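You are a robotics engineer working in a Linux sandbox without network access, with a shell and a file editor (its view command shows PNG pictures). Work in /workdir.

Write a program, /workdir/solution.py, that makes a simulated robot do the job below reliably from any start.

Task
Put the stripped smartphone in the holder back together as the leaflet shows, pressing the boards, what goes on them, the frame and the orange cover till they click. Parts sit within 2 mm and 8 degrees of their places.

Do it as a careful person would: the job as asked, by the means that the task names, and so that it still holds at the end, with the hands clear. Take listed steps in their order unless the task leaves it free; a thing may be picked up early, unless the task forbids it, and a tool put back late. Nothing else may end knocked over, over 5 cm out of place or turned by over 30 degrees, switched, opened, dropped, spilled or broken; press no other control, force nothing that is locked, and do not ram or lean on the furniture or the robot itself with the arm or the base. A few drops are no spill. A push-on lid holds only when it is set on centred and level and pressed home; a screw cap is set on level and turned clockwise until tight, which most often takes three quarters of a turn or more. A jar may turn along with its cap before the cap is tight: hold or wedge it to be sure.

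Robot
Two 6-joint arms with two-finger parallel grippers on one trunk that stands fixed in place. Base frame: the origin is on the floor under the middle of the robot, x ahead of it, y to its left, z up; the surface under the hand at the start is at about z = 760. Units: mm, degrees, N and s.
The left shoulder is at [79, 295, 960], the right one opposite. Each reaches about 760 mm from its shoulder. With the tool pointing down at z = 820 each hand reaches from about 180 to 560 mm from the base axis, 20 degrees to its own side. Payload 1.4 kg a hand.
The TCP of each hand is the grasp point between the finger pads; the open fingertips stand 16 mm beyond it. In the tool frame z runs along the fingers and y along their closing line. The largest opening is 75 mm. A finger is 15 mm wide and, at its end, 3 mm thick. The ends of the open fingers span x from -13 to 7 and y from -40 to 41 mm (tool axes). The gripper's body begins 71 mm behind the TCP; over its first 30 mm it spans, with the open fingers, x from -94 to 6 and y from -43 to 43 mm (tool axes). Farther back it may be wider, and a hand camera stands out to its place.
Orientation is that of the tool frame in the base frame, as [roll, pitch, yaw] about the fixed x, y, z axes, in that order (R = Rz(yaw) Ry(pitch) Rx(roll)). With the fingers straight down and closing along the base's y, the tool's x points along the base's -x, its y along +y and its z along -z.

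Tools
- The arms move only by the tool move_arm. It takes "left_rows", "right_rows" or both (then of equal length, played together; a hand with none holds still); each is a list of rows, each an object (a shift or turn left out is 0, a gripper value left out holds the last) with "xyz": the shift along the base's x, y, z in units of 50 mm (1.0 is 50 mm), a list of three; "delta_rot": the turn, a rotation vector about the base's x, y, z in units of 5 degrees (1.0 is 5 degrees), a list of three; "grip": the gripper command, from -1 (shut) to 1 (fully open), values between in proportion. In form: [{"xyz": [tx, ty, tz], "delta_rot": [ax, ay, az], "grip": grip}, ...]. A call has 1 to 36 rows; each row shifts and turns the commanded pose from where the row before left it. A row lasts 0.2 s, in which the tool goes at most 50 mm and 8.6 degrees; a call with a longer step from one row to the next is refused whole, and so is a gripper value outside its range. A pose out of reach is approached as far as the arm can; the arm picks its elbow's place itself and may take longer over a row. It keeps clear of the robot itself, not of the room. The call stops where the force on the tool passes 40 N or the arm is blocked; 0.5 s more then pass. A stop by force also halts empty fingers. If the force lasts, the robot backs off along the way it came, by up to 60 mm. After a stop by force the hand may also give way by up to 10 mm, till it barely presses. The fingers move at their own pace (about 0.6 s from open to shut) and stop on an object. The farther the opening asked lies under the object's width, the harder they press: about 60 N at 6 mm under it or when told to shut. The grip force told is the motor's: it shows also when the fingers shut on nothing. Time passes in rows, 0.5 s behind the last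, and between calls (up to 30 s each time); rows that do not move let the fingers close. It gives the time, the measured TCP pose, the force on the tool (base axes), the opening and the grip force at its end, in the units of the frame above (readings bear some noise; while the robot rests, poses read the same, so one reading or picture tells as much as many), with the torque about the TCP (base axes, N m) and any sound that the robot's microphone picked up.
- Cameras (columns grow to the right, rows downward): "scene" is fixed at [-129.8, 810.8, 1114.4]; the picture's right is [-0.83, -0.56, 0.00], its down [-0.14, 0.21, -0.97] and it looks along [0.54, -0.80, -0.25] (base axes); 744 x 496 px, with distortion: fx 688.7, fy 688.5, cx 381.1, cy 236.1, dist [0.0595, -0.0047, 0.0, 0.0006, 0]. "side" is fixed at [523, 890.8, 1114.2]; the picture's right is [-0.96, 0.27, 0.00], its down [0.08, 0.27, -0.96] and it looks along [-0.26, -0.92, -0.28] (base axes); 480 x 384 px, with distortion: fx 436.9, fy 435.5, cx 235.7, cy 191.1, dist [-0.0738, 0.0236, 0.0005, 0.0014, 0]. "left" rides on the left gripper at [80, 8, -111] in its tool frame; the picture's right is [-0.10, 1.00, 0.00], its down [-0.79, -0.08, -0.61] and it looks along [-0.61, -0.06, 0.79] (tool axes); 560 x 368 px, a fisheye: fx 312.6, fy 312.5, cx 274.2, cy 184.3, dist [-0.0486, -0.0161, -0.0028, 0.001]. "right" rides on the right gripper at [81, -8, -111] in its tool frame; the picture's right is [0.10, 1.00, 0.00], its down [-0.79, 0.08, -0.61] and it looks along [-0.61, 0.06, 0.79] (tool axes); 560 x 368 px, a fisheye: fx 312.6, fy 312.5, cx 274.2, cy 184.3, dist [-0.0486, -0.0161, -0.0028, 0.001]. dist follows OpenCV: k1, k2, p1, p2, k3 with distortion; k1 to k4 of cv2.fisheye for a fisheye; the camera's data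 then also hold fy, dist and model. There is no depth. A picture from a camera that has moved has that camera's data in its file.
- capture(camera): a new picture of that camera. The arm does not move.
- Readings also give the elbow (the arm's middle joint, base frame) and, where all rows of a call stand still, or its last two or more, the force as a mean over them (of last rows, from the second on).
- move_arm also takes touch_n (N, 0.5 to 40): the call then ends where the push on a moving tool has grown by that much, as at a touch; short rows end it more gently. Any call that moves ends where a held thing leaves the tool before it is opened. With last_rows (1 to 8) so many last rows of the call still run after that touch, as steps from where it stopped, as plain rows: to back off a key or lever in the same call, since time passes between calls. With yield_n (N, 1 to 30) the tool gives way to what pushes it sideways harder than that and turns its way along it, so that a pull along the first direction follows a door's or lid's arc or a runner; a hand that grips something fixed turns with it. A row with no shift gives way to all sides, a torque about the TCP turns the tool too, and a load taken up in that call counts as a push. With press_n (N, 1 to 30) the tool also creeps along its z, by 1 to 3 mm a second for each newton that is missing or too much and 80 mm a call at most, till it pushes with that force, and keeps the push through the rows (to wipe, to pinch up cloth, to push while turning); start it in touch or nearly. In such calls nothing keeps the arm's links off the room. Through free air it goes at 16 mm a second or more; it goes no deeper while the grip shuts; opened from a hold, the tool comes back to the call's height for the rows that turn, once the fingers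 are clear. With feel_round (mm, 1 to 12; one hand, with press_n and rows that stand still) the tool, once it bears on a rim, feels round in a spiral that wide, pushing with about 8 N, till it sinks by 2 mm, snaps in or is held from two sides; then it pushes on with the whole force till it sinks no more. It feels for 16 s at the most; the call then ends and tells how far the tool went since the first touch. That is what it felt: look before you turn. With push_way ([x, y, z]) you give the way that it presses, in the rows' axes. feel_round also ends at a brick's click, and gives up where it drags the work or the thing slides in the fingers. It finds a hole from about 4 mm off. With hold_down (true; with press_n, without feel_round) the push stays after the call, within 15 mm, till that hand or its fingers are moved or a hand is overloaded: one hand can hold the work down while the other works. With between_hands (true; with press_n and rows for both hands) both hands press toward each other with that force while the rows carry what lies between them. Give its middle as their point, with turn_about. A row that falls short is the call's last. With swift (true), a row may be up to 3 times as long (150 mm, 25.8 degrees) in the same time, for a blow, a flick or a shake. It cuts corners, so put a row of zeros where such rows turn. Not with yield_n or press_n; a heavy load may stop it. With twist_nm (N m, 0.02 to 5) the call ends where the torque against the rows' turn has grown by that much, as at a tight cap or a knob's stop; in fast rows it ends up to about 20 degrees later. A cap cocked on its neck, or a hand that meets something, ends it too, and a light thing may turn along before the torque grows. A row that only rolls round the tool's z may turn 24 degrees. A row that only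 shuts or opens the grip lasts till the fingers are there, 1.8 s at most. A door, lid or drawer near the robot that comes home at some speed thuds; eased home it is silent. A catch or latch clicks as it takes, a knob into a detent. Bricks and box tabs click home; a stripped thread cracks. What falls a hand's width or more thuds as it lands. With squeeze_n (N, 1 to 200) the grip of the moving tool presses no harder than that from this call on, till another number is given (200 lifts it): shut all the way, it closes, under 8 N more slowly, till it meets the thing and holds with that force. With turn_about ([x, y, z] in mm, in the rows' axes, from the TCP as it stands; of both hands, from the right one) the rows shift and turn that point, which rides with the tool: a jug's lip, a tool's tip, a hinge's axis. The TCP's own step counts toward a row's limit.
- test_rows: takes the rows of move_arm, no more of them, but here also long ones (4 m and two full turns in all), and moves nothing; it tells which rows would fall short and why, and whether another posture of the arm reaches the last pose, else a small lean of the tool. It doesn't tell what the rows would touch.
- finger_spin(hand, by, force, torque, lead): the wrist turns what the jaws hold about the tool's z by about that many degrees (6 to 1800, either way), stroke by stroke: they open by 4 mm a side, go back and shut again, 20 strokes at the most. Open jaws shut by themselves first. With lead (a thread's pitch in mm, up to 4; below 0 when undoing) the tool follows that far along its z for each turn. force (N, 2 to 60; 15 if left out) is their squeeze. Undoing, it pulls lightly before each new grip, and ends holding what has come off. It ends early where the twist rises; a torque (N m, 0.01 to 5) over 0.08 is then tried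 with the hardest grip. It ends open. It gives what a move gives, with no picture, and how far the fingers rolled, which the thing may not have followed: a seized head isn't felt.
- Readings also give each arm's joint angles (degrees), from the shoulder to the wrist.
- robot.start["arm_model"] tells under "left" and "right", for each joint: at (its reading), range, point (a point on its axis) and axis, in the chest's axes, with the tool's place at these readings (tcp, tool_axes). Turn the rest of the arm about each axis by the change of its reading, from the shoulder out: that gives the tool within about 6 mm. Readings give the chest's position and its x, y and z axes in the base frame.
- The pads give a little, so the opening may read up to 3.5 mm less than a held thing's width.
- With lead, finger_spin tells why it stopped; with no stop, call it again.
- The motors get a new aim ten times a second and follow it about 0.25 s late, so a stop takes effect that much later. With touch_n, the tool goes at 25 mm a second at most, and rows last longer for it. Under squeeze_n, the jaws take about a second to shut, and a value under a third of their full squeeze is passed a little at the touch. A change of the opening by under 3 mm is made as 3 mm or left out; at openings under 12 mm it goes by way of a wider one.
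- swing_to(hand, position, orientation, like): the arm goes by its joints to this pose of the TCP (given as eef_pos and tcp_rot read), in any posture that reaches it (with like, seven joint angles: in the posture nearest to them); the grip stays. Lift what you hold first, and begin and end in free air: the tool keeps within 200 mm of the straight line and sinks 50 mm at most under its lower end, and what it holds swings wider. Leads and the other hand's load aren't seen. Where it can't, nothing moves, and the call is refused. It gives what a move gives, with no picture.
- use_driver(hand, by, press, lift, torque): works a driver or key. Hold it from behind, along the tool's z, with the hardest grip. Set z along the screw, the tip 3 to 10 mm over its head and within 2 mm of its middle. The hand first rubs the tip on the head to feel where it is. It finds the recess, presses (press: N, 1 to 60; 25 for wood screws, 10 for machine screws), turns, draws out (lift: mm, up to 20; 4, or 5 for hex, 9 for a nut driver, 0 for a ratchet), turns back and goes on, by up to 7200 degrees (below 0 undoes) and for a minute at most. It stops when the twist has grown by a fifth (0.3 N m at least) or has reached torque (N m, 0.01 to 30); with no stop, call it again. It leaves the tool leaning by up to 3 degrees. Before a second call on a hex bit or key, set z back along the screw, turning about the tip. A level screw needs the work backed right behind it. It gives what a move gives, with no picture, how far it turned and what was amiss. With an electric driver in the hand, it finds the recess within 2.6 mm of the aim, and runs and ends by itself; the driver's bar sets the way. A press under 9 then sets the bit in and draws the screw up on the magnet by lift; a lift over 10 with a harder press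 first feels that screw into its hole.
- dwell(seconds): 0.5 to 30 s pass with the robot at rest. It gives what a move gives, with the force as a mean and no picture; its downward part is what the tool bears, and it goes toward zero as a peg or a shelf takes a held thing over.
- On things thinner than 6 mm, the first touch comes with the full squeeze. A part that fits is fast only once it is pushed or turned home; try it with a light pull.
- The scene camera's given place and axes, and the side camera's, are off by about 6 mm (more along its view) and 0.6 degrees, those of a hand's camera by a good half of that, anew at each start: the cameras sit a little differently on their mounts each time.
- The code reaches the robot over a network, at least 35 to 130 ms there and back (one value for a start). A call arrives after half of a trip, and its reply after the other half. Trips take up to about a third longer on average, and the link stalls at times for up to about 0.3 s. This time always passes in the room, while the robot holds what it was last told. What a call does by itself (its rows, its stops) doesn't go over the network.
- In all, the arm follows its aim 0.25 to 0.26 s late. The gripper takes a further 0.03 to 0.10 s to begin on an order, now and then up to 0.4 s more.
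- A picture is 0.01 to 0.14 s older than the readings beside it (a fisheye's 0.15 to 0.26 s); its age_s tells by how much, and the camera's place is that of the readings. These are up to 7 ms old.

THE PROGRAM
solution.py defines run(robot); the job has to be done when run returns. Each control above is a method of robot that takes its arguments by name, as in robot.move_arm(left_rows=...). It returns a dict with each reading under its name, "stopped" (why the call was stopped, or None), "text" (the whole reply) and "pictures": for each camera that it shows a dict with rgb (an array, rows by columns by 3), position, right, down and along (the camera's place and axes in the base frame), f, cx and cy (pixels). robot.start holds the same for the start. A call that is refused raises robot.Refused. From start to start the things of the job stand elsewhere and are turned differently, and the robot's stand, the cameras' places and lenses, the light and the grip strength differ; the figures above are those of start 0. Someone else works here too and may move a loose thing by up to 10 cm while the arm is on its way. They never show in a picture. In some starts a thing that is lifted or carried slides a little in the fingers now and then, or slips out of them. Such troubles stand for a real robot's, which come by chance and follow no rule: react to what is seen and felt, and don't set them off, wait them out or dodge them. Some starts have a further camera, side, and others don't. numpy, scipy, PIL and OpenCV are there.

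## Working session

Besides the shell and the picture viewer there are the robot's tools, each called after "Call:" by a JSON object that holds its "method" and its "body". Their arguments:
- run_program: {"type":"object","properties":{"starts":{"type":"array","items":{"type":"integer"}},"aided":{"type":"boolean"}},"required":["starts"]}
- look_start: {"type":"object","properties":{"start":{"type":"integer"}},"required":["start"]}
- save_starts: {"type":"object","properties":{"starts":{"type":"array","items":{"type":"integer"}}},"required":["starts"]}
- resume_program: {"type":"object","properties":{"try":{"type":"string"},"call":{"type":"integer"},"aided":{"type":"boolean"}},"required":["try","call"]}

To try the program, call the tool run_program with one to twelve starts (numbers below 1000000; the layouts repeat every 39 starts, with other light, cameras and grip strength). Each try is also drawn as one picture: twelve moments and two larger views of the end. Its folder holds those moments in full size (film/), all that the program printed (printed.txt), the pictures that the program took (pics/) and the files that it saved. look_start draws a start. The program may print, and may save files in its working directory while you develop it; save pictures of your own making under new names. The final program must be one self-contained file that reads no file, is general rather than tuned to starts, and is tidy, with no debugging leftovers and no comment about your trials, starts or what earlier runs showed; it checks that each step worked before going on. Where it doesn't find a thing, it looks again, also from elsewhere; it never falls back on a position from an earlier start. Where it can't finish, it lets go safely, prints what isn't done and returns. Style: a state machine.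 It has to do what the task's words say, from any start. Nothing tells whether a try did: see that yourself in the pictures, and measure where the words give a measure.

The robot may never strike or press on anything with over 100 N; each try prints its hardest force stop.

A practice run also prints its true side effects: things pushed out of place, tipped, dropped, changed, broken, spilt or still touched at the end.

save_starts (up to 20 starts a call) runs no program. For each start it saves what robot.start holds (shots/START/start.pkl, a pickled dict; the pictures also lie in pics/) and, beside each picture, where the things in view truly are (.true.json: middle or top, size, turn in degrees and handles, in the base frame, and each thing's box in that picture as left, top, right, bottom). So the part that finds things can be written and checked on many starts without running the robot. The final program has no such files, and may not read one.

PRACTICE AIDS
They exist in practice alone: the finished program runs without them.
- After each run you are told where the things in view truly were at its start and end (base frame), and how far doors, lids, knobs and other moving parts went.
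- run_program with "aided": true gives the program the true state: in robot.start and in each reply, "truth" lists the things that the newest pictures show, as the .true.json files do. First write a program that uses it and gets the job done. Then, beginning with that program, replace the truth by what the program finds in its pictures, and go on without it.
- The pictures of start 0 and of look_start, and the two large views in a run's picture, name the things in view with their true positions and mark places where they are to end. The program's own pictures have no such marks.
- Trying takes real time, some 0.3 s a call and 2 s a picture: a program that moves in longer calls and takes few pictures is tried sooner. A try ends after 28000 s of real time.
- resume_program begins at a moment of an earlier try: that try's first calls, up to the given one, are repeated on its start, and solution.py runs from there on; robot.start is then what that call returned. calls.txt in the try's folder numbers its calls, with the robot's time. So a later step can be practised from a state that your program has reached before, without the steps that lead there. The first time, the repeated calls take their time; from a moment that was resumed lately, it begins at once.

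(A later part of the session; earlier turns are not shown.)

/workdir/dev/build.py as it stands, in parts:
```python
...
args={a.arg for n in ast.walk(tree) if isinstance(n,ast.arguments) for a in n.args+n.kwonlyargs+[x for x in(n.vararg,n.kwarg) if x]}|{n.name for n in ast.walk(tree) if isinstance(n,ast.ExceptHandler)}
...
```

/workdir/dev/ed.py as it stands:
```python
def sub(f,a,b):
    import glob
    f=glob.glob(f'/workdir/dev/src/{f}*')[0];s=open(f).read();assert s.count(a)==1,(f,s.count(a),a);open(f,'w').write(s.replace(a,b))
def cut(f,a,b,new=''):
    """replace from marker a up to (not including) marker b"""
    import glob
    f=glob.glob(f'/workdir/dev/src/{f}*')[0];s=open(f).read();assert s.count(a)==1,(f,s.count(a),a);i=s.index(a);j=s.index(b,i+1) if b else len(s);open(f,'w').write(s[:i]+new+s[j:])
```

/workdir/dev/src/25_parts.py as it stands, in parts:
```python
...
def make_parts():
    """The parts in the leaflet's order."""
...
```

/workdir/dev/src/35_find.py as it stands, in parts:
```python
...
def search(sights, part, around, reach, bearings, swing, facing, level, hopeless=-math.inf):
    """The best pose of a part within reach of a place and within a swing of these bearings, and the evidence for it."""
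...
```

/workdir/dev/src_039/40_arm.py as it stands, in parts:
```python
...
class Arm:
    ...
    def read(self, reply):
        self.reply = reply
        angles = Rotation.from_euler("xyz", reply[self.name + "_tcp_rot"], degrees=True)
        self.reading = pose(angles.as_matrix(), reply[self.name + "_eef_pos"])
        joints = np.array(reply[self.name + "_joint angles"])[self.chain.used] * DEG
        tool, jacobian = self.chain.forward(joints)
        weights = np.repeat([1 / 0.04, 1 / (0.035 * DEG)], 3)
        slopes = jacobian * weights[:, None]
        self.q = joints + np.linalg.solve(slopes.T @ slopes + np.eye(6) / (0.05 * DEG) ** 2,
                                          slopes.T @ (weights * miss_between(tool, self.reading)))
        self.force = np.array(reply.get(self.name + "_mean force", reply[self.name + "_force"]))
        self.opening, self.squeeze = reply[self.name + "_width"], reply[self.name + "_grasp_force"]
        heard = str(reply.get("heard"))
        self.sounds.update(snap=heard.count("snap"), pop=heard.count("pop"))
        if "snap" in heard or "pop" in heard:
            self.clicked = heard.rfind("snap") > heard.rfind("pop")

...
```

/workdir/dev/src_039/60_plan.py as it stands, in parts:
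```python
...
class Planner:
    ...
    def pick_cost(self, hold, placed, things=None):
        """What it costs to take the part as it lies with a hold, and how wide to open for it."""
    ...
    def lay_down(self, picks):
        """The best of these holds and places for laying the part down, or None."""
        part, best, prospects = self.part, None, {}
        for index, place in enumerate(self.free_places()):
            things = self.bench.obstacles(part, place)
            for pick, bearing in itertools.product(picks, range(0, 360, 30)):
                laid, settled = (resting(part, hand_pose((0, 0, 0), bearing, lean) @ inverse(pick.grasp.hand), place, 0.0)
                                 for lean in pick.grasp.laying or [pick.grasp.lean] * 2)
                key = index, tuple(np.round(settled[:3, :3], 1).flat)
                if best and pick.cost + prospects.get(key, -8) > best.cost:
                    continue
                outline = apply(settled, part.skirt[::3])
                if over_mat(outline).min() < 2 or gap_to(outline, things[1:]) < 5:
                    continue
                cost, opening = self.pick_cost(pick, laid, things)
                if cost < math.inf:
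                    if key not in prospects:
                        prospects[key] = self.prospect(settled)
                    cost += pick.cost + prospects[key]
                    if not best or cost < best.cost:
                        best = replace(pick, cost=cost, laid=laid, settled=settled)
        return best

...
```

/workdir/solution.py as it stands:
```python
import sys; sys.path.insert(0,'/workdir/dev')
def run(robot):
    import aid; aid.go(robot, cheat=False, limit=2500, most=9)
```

```bash
cd /workdir/dev; rm -rf src_040; cp -r src src_040; python build.py ../solution.py; python - <<'E'
import ast,re
src=open('/workdir/solution.py').read(); tree=ast.parse(src)
for f in ast.walk(tree):
    if isinstance(f,ast.FunctionDef):
        st={n.id for n in ast.walk(f) if isinstance(n,ast.Name) and isinstance(n.ctx,ast.Store)}|{a.arg for a in f.args.args}
        ld={n.id for n in ast.walk(f) if isinstance(n,ast.Name) and isinstance(n.ctx,ast.Load)}
        u=st-ld-{'_','self'}
        if u: print(f.name,u)
at_s={n.attr for n in ast.walk(tree) if isinstance(n,ast.Attribute) and isinstance(n.ctx,ast.Store)}
at_l={n.attr for n in ast.walk(tree) if isinstance(n,ast.Attribute) and isinstance(n.ctx,ast.Load)}
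print('attrs stored only',at_s-at_l)
print([l for l in src.splitlines() if re.search(r'\b(dev|debug|DEBUG|log\(f|open\(|start \d|trial|tried|earlier run|print)\b',l)])
E
sed -n 1,32p ../solution.py
```

```text
unused: []
undefined: []
2622 lines; longest 142
lay_down {'opening'}
attrs stored only {'force'}
['        print("Not done: " + ", ".join(left) if left else "The phone is assembled.")']
"""Puts a stripped smartphone back together with a two-armed robot.

The hands' cameras find the mat, the holder and the parts. Each picture of the bench also teaches a
filter where the soft arm truly is. Each part is picked, if need be laid down and picked anew till it
is upright and handy, drawn into a corner of its seat, pressed home, and checked by eye and ear.
"""
import contextlib
import copy
import enum
import functools
import itertools
import math
from collections import Counter
from dataclasses import dataclass, replace

import cv2
import numpy as np
from scipy.ndimage import gaussian_filter
from scipy.spatial.transform import Rotation

cv2.setNumThreads(1)
DEG = math.pi / 180


# ---------------------------------------------------------------- geometry

def pose(rotation=None, place=(0, 0, 0)):
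    m = np.eye(4)
    if rotation is not None:
        m[:3, :3] = rotation
    m[:3, 3] = place
    return m
```

```bash
cd /workdir/dev; python - <<'E'
from ed import *
sub('40','''reply[self.name + "_force"]))
''','''reply[self.name + "_force"]))  # dev
''')
sub('60','''                cost, opening = self.pick_cost(pick, laid, things)
''','''                cost = self.pick_cost(pick, laid, things)[0]
''')
E
rm -rf src_040; cp -r src src_040; python build.py ../solution.py; cp ../solution.py built_040.py; cd /tmp; python -c "
import importlib.util as u; s=u.spec_from_file_location('s','/workdir/solution.py'); m=u.module_from_spec(s); import sys; sys.modules['s']=m; s.loader.exec_module(m); print(len(m.make_parts()), m.MOST_SETBACKS)"; rm -rf /workdir/__pycache__; grep -n "\.force\b" /workdir/solution.py
```

```text
unused: []
undefined: []
2621 lines; longest 142
16 16
```

Call:
{"method": "run_program", "body": {"starts": [347,348,349,350,351,352,353,354,355,356]}}

```text
start 347: the program ran to its end; ended at 1275 s after 836 calls; force stops 1, the hardest at 40 N; side effects: none; picture: runs/040_start347/film.png
truly, at the start (base frame, mm): earpiece middle [400.0, 265.0, 769.0], turned 145.0 degrees; selfie camera middle [284.0, 103.0, 769.0], turned -80.0 degrees; headphone module middle [261.0, 308.0, 763.0], turned 47.0 degrees; vibration motor middle [319.0, 281.0, 769.0], turned -142.0 degrees; slim battery middle [299.0, 159.0, 769.0], turned -170.0 degrees; logic board middle [475.0, 225.0, 776.0], turned -90.0 degrees; charging board middle [490.0, -45.0, 776.0], turned -90.0 degrees; main camera middle [519.0, 149.0, 769.0], turned 11.0 degrees; wide camera middle [397.0, 59.0, 769.0], turned -104.0 degrees; shield can middle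 [310.0, 225.0, 775.0], turned -90.0 degrees; sim reader middle [310.0, 105.0, 775.0], turned -90.0 degrees; loudspeaker middle [329.0, -146.0, 769.0], turned 78.0 degrees; link strip middle [292.0, 65.0, 766.0], turned 12.0 degrees; connector clip middle [363.0, 15.0, 775.0], turned -90.0 degrees; mid frame middle [391.0, 391.0, 771.0], turned -39.0 degrees; rear cover middle [485.0, -182.0, 771.0], turned -13.0 degrees
truly, at the end (base frame, mm): slim battery middle [460.0, 75.0, 788.0], turned -90.0 degrees; logic board middle [460.0, 121.0, 788.0], turned -89.0 degrees; mid frame middle [460.0, 90.0, 790.0], turned -90.0 degrees; rear cover middle [460.0, 90.0, 792.0], turned -90.0 degrees; job board middle [405.0, 90.0, 766.0], turned -90.0 degrees; picture frame strut middle [475.0, -576.0, 798.0], turned to 0.0 degrees (shut -88.0, open 0.0); phone chassis middle [460.0, 90.0, 785.0], turned -90.0 degrees; phone holder middle [460.0, 83.0, 775.0], turned -90.0 degrees; picture frame middle [553.0, -576.0, 818.0], turned 90.0 degrees; suction cup middle [650.0, 390.0, 781.0], turned 90.0 degrees
truly, parts that move: picture frame strut turns from -88 (shut) to 0 (open) degrees: 0 at the start, 0 to 0 on the way, 0 at the end
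The phone is assembled.

start 348: the program ran to its end; ended at 1620 s after 923 calls; force stops 1, the hardest at 40 N; side effects: none; picture: runs/040_start348/film.png
truly, at the start (base frame, mm): earpiece middle [525.0, -200.0, 769.0], turned 123.0 degrees; selfie camera middle [660.0, 221.0, 769.0], turned -177.0 degrees; headphone module middle [658.0, -180.0, 769.0], turned -107.0 degrees; vibration motor middle [464.0, 155.0, 769.0], turned 64.0 degrees; slim battery middle [457.0, -143.0, 769.0], turned 118.0 degrees; logic board middle [625.0, 125.0, 776.0], turned -90.0 degrees; charging board middle [640.0, -145.0, 776.0], turned -90.0 degrees; main camera middle [682.0, 284.0, 769.0], turned -141.0 degrees; wide camera middle [489.0, 187.0, 769.0], turned -119.0 degrees; shield can middle [460.0, 125.0, 775.0], turned -90.0 degrees; sim reader middle [460.0, 5.0, 775.0], turned -90.0 degrees; loudspeaker middle [561.0, -186.0, 769.0], turned 27.0 degrees; link strip middle [457.0, -34.0, 769.0], turned -27.0 degrees; connector clip middle [513.0, -85.0, 775.0], turned -90.0 degrees; mid frame middle [564.0, 294.0, 771.0], turned -114.0 degrees; rear cover middle [574.0, -325.0, 771.0], turned -123.0 degrees
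truly, at the end (base frame, mm): earpiece middle [609.0, 52.0, 788.0], turned 90.0 degrees; selfie camera middle [592.0, 50.0, 788.0], turned -179.0 degrees; headphone module middle [626.0, 48.0, 788.0], turned -90.0 degrees; vibration motor middle [627.0, -64.0, 788.0], turned 6.0 degrees; slim battery middle [457.0, -143.0, 769.0], turned 118.0 degrees; logic board middle [609.0, 21.0, 788.0], turned -89.0 degrees; charging board middle [604.0, -64.0, 788.0], turned -90.0 degrees; main camera middle [682.0, 284.0, 769.0], turned -141.0 degrees; wide camera middle [621.0, 32.0, 790.0], turned 180.0 degrees; shield can middle [598.0, 12.0, 789.0], turned -90.0 degrees; sim reader middle [623.0, 13.0, 789.0], turned -89.0 degrees; loudspeaker middle [561.0, -186.0, 769.0], turned 27.0 degrees; link strip middle [457.0, -34.0, 769.0], turned -27.0 degrees; connector clip middle [437.0, 30.0, 768.0], turned -90.0 degrees; mid frame middle [564.0, 294.0, 771.0], turned -114.0 degrees; rear cover middle [498.0, -250.0, 771.0], turned 90.0 degrees
Not done: main camera, loudspeaker, battery, link strip, connector clip, mid frame, rear cover

start 349: the program ran to its end; ended at 2323 s after 1515 calls; force stops 1, the hardest at 40 N; side effects: none; picture: runs/040_start349/film.png
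truly, at the start (base frame, mm): earpiece middle [360.0, 306.0, 763.0], turned -62.0 degrees; selfie camera middle [430.0, 328.0, 769.0], turned -25.0 degrees; headphone module middle [589.0, -77.0, 769.0], turned 11.0 degrees; vibration motor middle [452.0, 2.0, 769.0], turned 93.0 degrees; slim battery middle [392.0, -114.0, 769.0], turned -108.0 degrees; logic board middle [575.0, 225.0, 776.0], turned -90.0 degrees; charging board middle [590.0, -45.0, 776.0], turned -90.0 degrees; main camera middle [420.0, 259.0, 769.0], turned -80.0 degrees; wide camera middle [501.0, -40.0, 769.0], turned 51.0 degrees; shield can middle [410.0, 225.0, 775.0], turned -90.0 degrees; sim reader middle [410.0, 105.0, 775.0], turned -90.0 degrees; loudspeaker middle [471.0, -185.0, 769.0], turned -81.0 degrees; link strip middle [425.0, 205.0, 769.0], turned -142.0 degrees; connector clip middle [463.0, 15.0, 775.0], turned -90.0 degrees; mid frame middle [574.0, 397.0, 771.0], turned 169.0 degrees; rear cover middle [564.0, -244.0, 771.0], turned 118.0 degrees
truly, at the end (base frame, mm): earpiece middle [561.0, 158.0, 790.0], turned -91.0 degrees; selfie camera middle [544.0, 157.0, 790.0], turned 179.0 degrees; slim battery middle [560.0, 83.0, 789.0], turned -91.0 degrees; logic board middle [560.0, 128.0, 790.0], turned -91.0 degrees; charging board middle [553.0, 44.0, 788.0], turned -90.0 degrees; main camera middle [548.0, 138.0, 793.0], turned -91.0 degrees; wide camera middle [572.0, 138.0, 793.0], turned -1.0 degrees; shield can middle [549.0, 120.0, 791.0], turned -90.0 degrees; sim reader middle [573.0, 120.0, 791.0], turned -92.0 degrees; loudspeaker middle [546.0, 43.0, 791.0], turned -92.0 degrees; link strip middle [561.0, 82.0, 791.0], turned 89.0 degrees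; connector clip middle [561.0, 117.0, 795.0], turned -91.0 degrees; mid frame middle [560.0, 97.0, 792.0], turned -91.0 degrees; rear cover middle [629.0, 90.0, 780.0], turned -90.0 degrees; job board middle [505.0, 90.0, 766.0], turned -90.0 degrees; picture frame strut middle [575.0, -577.0, 798.0], turned to 0.0 degrees (shut -88.0, open 0.0)
truly, parts that move: picture frame strut turns from -88 (shut) to 0 (open) degrees: 0 at the start, 0 to 0 on the way, 0 at the end
Not done: rear cover

start 350: the program ran to its end; ended at 1885 s after 1206 calls; force stops 1, the hardest at 47 N; side effects: none; picture: runs/040_start350/film.png
truly, at the start (base frame, mm): earpiece middle [302.0, -155.0, 763.0], turned -24.0 degrees; selfie camera middle [579.0, 97.0, 769.0], turned 53.0 degrees; headphone module middle [364.0, 154.0, 769.0], turned 172.0 degrees; vibration motor middle [365.0, 67.0, 769.0], turned -13.0 degrees; slim battery middle [344.0, -93.0, 769.0], turned 14.0 degrees; logic board middle [525.0, 125.0, 776.0], turned -90.0 degrees; charging board middle [540.0, -145.0, 776.0], turned -90.0 degrees; main camera middle [442.0, -30.0, 769.0], turned 136.0 degrees; wide camera middle [347.0, -141.0, 769.0], turned -69.0 degrees; shield can middle [360.0, 125.0, 775.0], turned -90.0 degrees; sim reader middle [360.0, 5.0, 775.0], turned -90.0 degrees; loudspeaker middle [543.0, -333.0, 769.0], turned -18.0 degrees; link strip middle [408.0, 97.0, 769.0], turned 70.0 degrees; connector clip middle [413.0, -85.0, 775.0], turned -90.0 degrees; mid frame middle [445.0, 281.0, 771.0], turned -176.0 degrees; rear cover middle [415.0, -276.0, 771.0], turned 111.0 degrees
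truly, at the end (base frame, mm): selfie camera middle [493.0, 50.0, 788.0], turned 0.0 degrees; headphone module middle [527.0, 48.0, 788.0], turned -90.0 degrees; vibration motor middle [528.0, -64.0, 788.0], turned -46.0 degrees; slim battery middle [510.0, -24.0, 788.0], turned -90.0 degrees; logic board middle [511.0, 21.0, 788.0], turned -89.0 degrees; charging board middle [505.0, -63.0, 788.0], turned -90.0 degrees; main camera middle [498.0, 31.0, 791.0], turned 0.0 degrees; wide camera middle [522.0, 32.0, 790.0], turned -90.0 degrees; shield can middle [499.0, 12.0, 789.0], turned -90.0 degrees; sim reader middle [524.0, 13.0, 789.0], turned -89.0 degrees; loudspeaker middle [498.0, -63.0, 790.0], turned 91.0 degrees; link strip middle [512.0, -24.0, 790.0], turned 90.0 degrees; connector clip middle [512.0, 10.0, 793.0], turned -90.0 degrees; mid frame middle [511.0, -9.0, 790.0], turned -90.0 degrees; rear cover middle [511.0, -9.0, 792.0], turned -90.0 degrees; job board middle [455.0, -10.0, 766.0], turned -90.0 degrees
The phone is assembled.

start 351: the program ran to its end; ended at 1242 s after 829 calls; force stops 1, the hardest at 40 N; side effects: none; picture: runs/040_start351/film.png
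truly, at the start (base frame, mm): earpiece middle [492.0, 318.0, 769.0], turned 104.0 degrees; selfie camera middle [405.0, -130.0, 769.0], turned 54.0 degrees; headphone module middle [312.0, -162.0, 769.0], turned -109.0 degrees; vibration motor middle [362.0, 91.0, 769.0], turned 51.0 degrees; slim battery middle [483.0, -216.0, 769.0], turned -177.0 degrees; logic board middle [475.0, 175.0, 776.0], turned -90.0 degrees; charging board middle [490.0, -95.0, 776.0], turned -90.0 degrees; main camera middle [452.0, 376.0, 766.0], turned 7.0 degrees; wide camera middle [476.0, 225.0, 769.0], turned -7.0 degrees; shield can middle [310.0, 175.0, 775.0], turned -90.0 degrees; sim reader middle [310.0, 55.0, 775.0], turned -90.0 degrees; loudspeaker middle [528.0, 175.0, 769.0], turned 100.0 degrees; link strip middle [292.0, 224.0, 769.0], turned 39.0 degrees; connector clip middle [363.0, -35.0, 775.0], turned -90.0 degrees; mid frame middle [385.0, 354.0, 771.0], turned 103.0 degrees; rear cover middle [403.0, -229.0, 771.0], turned -99.0 degrees
truly, at the end (base frame, mm): earpiece middle [460.0, 101.0, 788.0], turned 90.0 degrees; vibration motor middle [478.0, -15.0, 788.0], turned 34.0 degrees; slim battery middle [460.0, 25.0, 788.0], turned -90.0 degrees; logic board middle [460.0, 71.0, 788.0], turned -90.0 degrees; charging board middle [455.0, -14.0, 788.0], turned -90.0 degrees; main camera middle [448.0, 80.0, 791.0], turned -179.0 degrees; wide camera middle [472.0, 81.0, 790.0], turned 1.0 degrees; shield can middle [449.0, 62.0, 789.0], turned -90.0 degrees; sim reader middle [473.0, 63.0, 789.0], turned -90.0 degrees; loudspeaker middle [448.0, -14.0, 790.0], turned 90.0 degrees; link strip middle [462.0, 25.0, 790.0], turned -90.0 degrees; connector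 clip middle [462.0, 60.0, 793.0], turned -90.0 degrees; mid frame middle [460.0, 40.0, 790.0], turned -90.0 degrees; rear cover middle [460.0, 40.0, 792.0], turned -90.0 degrees; job board middle [405.0, 40.0, 766.0], turned -90.0 degrees; picture frame strut middle [475.0, -626.0, 798.0], turned to 0.0 degrees (shut -88.0, open 0.0)
truly, parts that move: picture frame strut turns from -88 (shut) to 0 (open) degrees: 0 at the start, 0 to 0 on the way, 0 at the end
The phone is assembled.

start 352: the program ran to its end; ended at 1342 s after 867 calls; force stops 0; side effects: none; picture: runs/040_start352/film.png
truly, at the start (base frame, mm): earpiece middle [578.0, 23.0, 769.0], turned 29.0 degrees; selfie camera middle [580.0, 136.0, 769.0], turned -137.0 degrees; headphone module middle [416.0, -3.0, 769.0], turned -114.0 degrees; vibration motor middle [326.0, 218.0, 769.0], turned -169.0 degrees; slim battery middle [347.0, -63.0, 769.0], turned -174.0 degrees; logic board middle [525.0, 225.0, 776.0], turned -90.0 degrees; charging board middle [540.0, -45.0, 776.0], turned -90.0 degrees; main camera middle [365.0, 255.0, 769.0], turned 62.0 degrees; wide camera middle [432.0, 260.0, 769.0], turned 174.0 degrees; shield can middle [360.0, 225.0, 775.0], turned -90.0 degrees; sim reader middle [360.0, 105.0, 775.0], turned -90.0 degrees; loudspeaker middle [569.0, -141.0, 769.0], turned 120.0 degrees; link strip middle [407.0, -88.0, 769.0], turned 84.0 degrees; connector clip middle [413.0, 15.0, 775.0], turned -90.0 degrees; mid frame middle [516.0, 355.0, 771.0], turned -56.0 degrees; rear cover middle [481.0, -211.0, 771.0], turned 93.0 degrees
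truly, at the end (base frame, mm): vibration motor middle [528.0, 35.0, 788.0], turned -140.0 degrees; slim battery middle [510.0, 75.0, 788.0], turned -90.0 degrees; logic board middle [511.0, 121.0, 788.0], turned -90.0 degrees; charging board middle [504.0, 36.0, 788.0], turned -90.0 degrees; main camera middle [498.0, 131.0, 791.0], turned -1.0 degrees; wide camera middle [523.0, 131.0, 790.0], turned 179.0 degrees; shield can middle [499.0, 112.0, 789.0], turned -90.0 degrees; sim reader middle [524.0, 113.0, 789.0], turned -89.0 degrees; loudspeaker middle [497.0, 36.0, 790.0], turned 91.0 degrees; link strip middle [512.0, 75.0, 790.0], turned 90.0 degrees; connector clip middle [512.0, 110.0, 793.0], turned -89.0 degrees; mid frame middle [510.0, 90.0, 790.0], turned -90.0 degrees; rear cover middle [510.0, 90.0, 792.0], turned -90.0 degrees; job board middle [455.0, 90.0, 766.0], turned -90.0 degrees; picture frame strut middle [525.0, -576.0, 798.0], turned to 0.0 degrees (shut -88.0, open 0.0); phone chassis middle [510.0, 90.0, 785.0], turned -90.0 degrees
truly, parts that move: picture frame strut turns from -88 (shut) to 0 (open) degrees: 0 at the start, 0 to 0 on the way, 0 at the end
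The phone is assembled.

start 353: the program ran to its end; ended at 1634 s after 1029 calls; force stops 1, the hardest at 40 N; side effects: none; picture: runs/040_start353/film.png
truly, at the start (base frame, mm): earpiece middle [484.0, -223.0, 769.0], turned 69.0 degrees; selfie camera middle [391.0, -156.0, 769.0], turned 73.0 degrees; headphone module middle [336.0, -49.0, 769.0], turned -8.0 degrees; vibration motor middle [295.0, -149.0, 769.0], turned 94.0 degrees; slim battery middle [377.0, -290.0, 769.0], turned 175.0 degrees; logic board middle [475.0, 125.0, 776.0], turned -90.0 degrees; charging board middle [490.0, -145.0, 776.0], turned -90.0 degrees; main camera middle [265.0, 84.0, 767.0], turned 83.0 degrees; wide camera middle [385.0, -221.0, 769.0], turned 96.0 degrees; shield can middle [310.0, 125.0, 775.0], turned -90.0 degrees; sim reader middle [310.0, 5.0, 775.0], turned -90.0 degrees; loudspeaker middle [331.0, 115.0, 769.0], turned 173.0 degrees; link strip middle [358.0, -95.0, 769.0], turned -5.0 degrees; connector clip middle [363.0, -85.0, 775.0], turned -90.0 degrees; mid frame middle [313.0, 206.0, 771.0], turned 156.0 degrees; rear cover middle [496.0, -342.0, 769.0], turned 36.0 degrees
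truly, at the end (base frame, mm): headphone module middle [477.0, 48.0, 788.0], turned 90.0 degrees; slim battery middle [460.0, -25.0, 788.0], turned -90.0 degrees; logic board middle [460.0, 20.0, 788.0], turned -90.0 degrees; charging board middle [454.0, -64.0, 788.0], turned -90.0 degrees; main camera middle [448.0, 30.0, 791.0], turned -1.0 degrees; wide camera middle [472.0, 31.0, 790.0], turned 89.0 degrees; shield can middle [449.0, 12.0, 789.0], turned -89.0 degrees; sim reader middle [473.0, 12.0, 789.0], turned -90.0 degrees; loudspeaker middle [447.0, -64.0, 790.0], turned 89.0 degrees; link strip middle [461.0, -25.0, 790.0], turned -90.0 degrees; connector clip middle [462.0, 9.0, 793.0], turned -90.0 degrees; mid frame middle [460.0, -10.0, 790.0], turned -90.0 degrees; rear cover middle [460.0, -10.0, 792.0], turned -90.0 degrees; job board middle [405.0, -10.0, 766.0], turned -90.0 degrees; phone chassis middle [460.0, -10.0, 785.0], turned -90.0 degrees; phone holder middle [460.0, -17.0, 775.0], turned -90.0 degrees
The phone is assembled.

start 354: the program ran to its end; ended at 5037 s after 3787 calls; force stops 0; side effects: none; picture: runs/040_start354/film.png
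truly, at the start (base frame, mm): earpiece middle [434.0, 54.0, 769.0], turned 150.0 degrees; selfie camera middle [410.0, -225.0, 769.0], turned -22.0 degrees; headphone module middle [409.0, -20.0, 769.0], turned -89.0 degrees; slim battery middle [419.0, -297.0, 769.0], turned 141.0 degrees; logic board middle [575.0, 75.0, 776.0], turned -90.0 degrees; charging board middle [590.0, -195.0, 776.0], turned -90.0 degrees; main camera middle [445.0, -19.0, 769.0], turned 14.0 degrees; wide camera middle [378.0, -221.0, 769.0], turned 84.0 degrees; shield can middle [410.0, 75.0, 775.0], turned -90.0 degrees; sim reader middle [410.0, -45.0, 775.0], turned -90.0 degrees; loudspeaker middle [363.0, -31.0, 766.0], turned 165.0 degrees; link strip middle [512.0, 124.0, 769.0], turned -173.0 degrees; connector clip middle [463.0, -135.0, 775.0], turned -90.0 degrees; mid frame middle [505.0, 199.0, 771.0], turned 177.0 degrees; rear cover middle [611.0, -311.0, 771.0], turned 41.0 degrees; job board middle [505.0, -60.0, 766.0], turned -90.0 degrees
truly, at the end (base frame, mm): selfie camera middle [612.0, 8.0, 785.0], turned 0.0 degrees; headphone module middle [643.0, 9.0, 771.0], turned 91.0 degrees; slim battery middle [628.0, -64.0, 777.0], turned -89.0 degrees; logic board middle [628.0, -18.0, 778.0], turned -89.0 degrees; charging board middle [623.0, -103.0, 779.0], turned -89.0 degrees; main camera middle [617.0, -9.0, 785.0], turned -1.0 degrees; wide camera middle [640.0, -8.0, 775.0], turned 90.0 degrees; sim reader middle [640.0, -26.0, 774.0], turned -91.0 degrees; loudspeaker middle [617.0, -103.0, 784.0], turned -89.0 degrees; link strip middle [630.0, -64.0, 778.0], turned -89.0 degrees; connector clip middle [631.0, -29.0, 782.0], turned -89.0 degrees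; mid frame middle [629.0, -49.0, 780.0], turned -90.0 degrees; rear cover middle [557.0, -51.0, 789.0], turned -91.0 degrees; job board middle [505.0, -59.0, 766.0], turned -90.0 degrees
Not done: rear cover

start 355: the program ran to its end; ended at 1273 s after 866 calls; force stops 0; side effects: none; picture: runs/040_start355/film.png
truly, at the start (base frame, mm): earpiece middle [239.0, -95.0, 769.0], turned 141.0 degrees; selfie camera middle [259.0, 274.0, 769.0], turned -8.0 degrees; headphone module middle [242.0, 89.0, 769.0], turned 87.0 degrees; vibration motor middle [347.0, -72.0, 769.0], turned 177.0 degrees; slim battery middle [242.0, -5.0, 769.0], turned 69.0 degrees; logic board middle [425.0, 225.0, 776.0], turned -90.0 degrees; charging board middle [440.0, -45.0, 776.0], turned -90.0 degrees; main camera middle [298.0, -102.0, 769.0], turned 30.0 degrees; wide camera middle [329.0, 406.0, 769.0], turned 25.0 degrees; shield can middle [260.0, 225.0, 775.0], turned -90.0 degrees; sim reader middle [260.0, 105.0, 775.0], turned -90.0 degrees; loudspeaker middle [332.0, 226.0, 769.0], turned -19.0 degrees; link strip middle [389.0, -254.0, 763.0], turned -16.0 degrees; connector clip middle [313.0, 15.0, 775.0], turned -90.0 degrees; mid frame middle [282.0, 339.0, 771.0], turned 14.0 degrees; rear cover middle [424.0, -132.0, 771.0], turned 8.0 degrees
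truly, at the end (base frame, mm): selfie camera middle [393.0, 149.0, 788.0], turned 0.0 degrees; headphone module middle [427.0, 148.0, 788.0], turned 91.0 degrees; slim battery middle [410.0, 75.0, 788.0], turned -89.0 degrees; logic board middle [410.0, 121.0, 788.0], turned -90.0 degrees; charging board middle [405.0, 36.0, 788.0], turned -89.0 degrees; main camera middle [397.0, 131.0, 791.0], turned 0.0 degrees; wide camera middle [422.0, 131.0, 790.0], turned 2.0 degrees; shield can middle [399.0, 112.0, 789.0], turned -89.0 degrees; sim reader middle [423.0, 113.0, 789.0], turned -90.0 degrees; loudspeaker middle [398.0, 36.0, 790.0], turned -90.0 degrees; link strip middle [412.0, 75.0, 790.0], turned 91.0 degrees; connector clip middle [411.0, 110.0, 793.0], turned -92.0 degrees; mid frame middle [410.0, 90.0, 790.0], turned -90.0 degrees; rear cover middle [410.0, 90.0, 792.0], turned -90.0 degrees; picture frame strut middle [425.0, -576.0, 798.0], turned to 0.0 degrees (shut -88.0, open 0.0); job board middle [355.0, 90.0, 766.0], turned -90.0 degrees
truly, parts that move: picture frame strut turns from -88 (shut) to 0 (open) degrees: 0 at the start, 0 to 0 on the way, 0 at the end
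The phone is assembled.

start 356: the program ran to its end; ended at 2041 s after 1313 calls; force stops 0; side effects: none; picture: runs/040_start356/film.png
truly, at the start (base frame, mm): earpiece middle [399.0, 136.0, 769.0], turned -82.0 degrees; selfie camera middle [390.0, 23.0, 769.0], turned -38.0 degrees; headphone module middle [591.0, 99.0, 769.0], turned 37.0 degrees; vibration motor middle [483.0, 110.0, 769.0], turned 39.0 degrees; slim battery middle [401.0, -228.0, 769.0], turned 119.0 degrees; logic board middle [575.0, 125.0, 776.0], turned -90.0 degrees; charging board middle [590.0, -145.0, 776.0], turned -90.0 degrees; main camera middle [448.0, 114.0, 769.0], turned -175.0 degrees; wide camera middle [502.0, -1.0, 769.0], turned 92.0 degrees; shield can middle [410.0, 125.0, 775.0], turned -90.0 degrees; sim reader middle [410.0, 5.0, 775.0], turned -90.0 degrees; loudspeaker middle [358.0, -138.0, 763.0], turned -28.0 degrees; link strip middle [431.0, -132.0, 769.0], turned 14.0 degrees; connector clip middle [463.0, -85.0, 775.0], turned -90.0 degrees; mid frame middle [513.0, 207.0, 771.0], turned -158.0 degrees; rear cover middle [537.0, -261.0, 771.0], turned -112.0 degrees
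truly, at the end (base frame, mm): slim battery middle [559.0, -25.0, 788.0], turned -90.0 degrees; logic board middle [559.0, 21.0, 788.0], turned -90.0 degrees; charging board middle [554.0, -64.0, 788.0], turned -90.0 degrees; main camera middle [547.0, 31.0, 791.0], turned 180.0 degrees; wide camera middle [572.0, 31.0, 790.0], turned 90.0 degrees; shield can middle [548.0, 12.0, 789.0], turned -91.0 degrees; sim reader middle [573.0, 13.0, 789.0], turned -90.0 degrees; loudspeaker middle [547.0, -64.0, 790.0], turned -91.0 degrees; link strip middle [561.0, -25.0, 790.0], turned -88.0 degrees; connector clip middle [561.0, 10.0, 793.0], turned -96.0 degrees; mid frame middle [560.0, -10.0, 790.0], turned -90.0 degrees; rear cover middle [560.0, -10.0, 792.0], turned -90.0 degrees
The phone is assembled.
```

```bash
cd /workdir && cmp solution.py dev/built_040.py && echo same && python3 -m py_compile solution.py && echo compiles
```

```text
same
compiles
```

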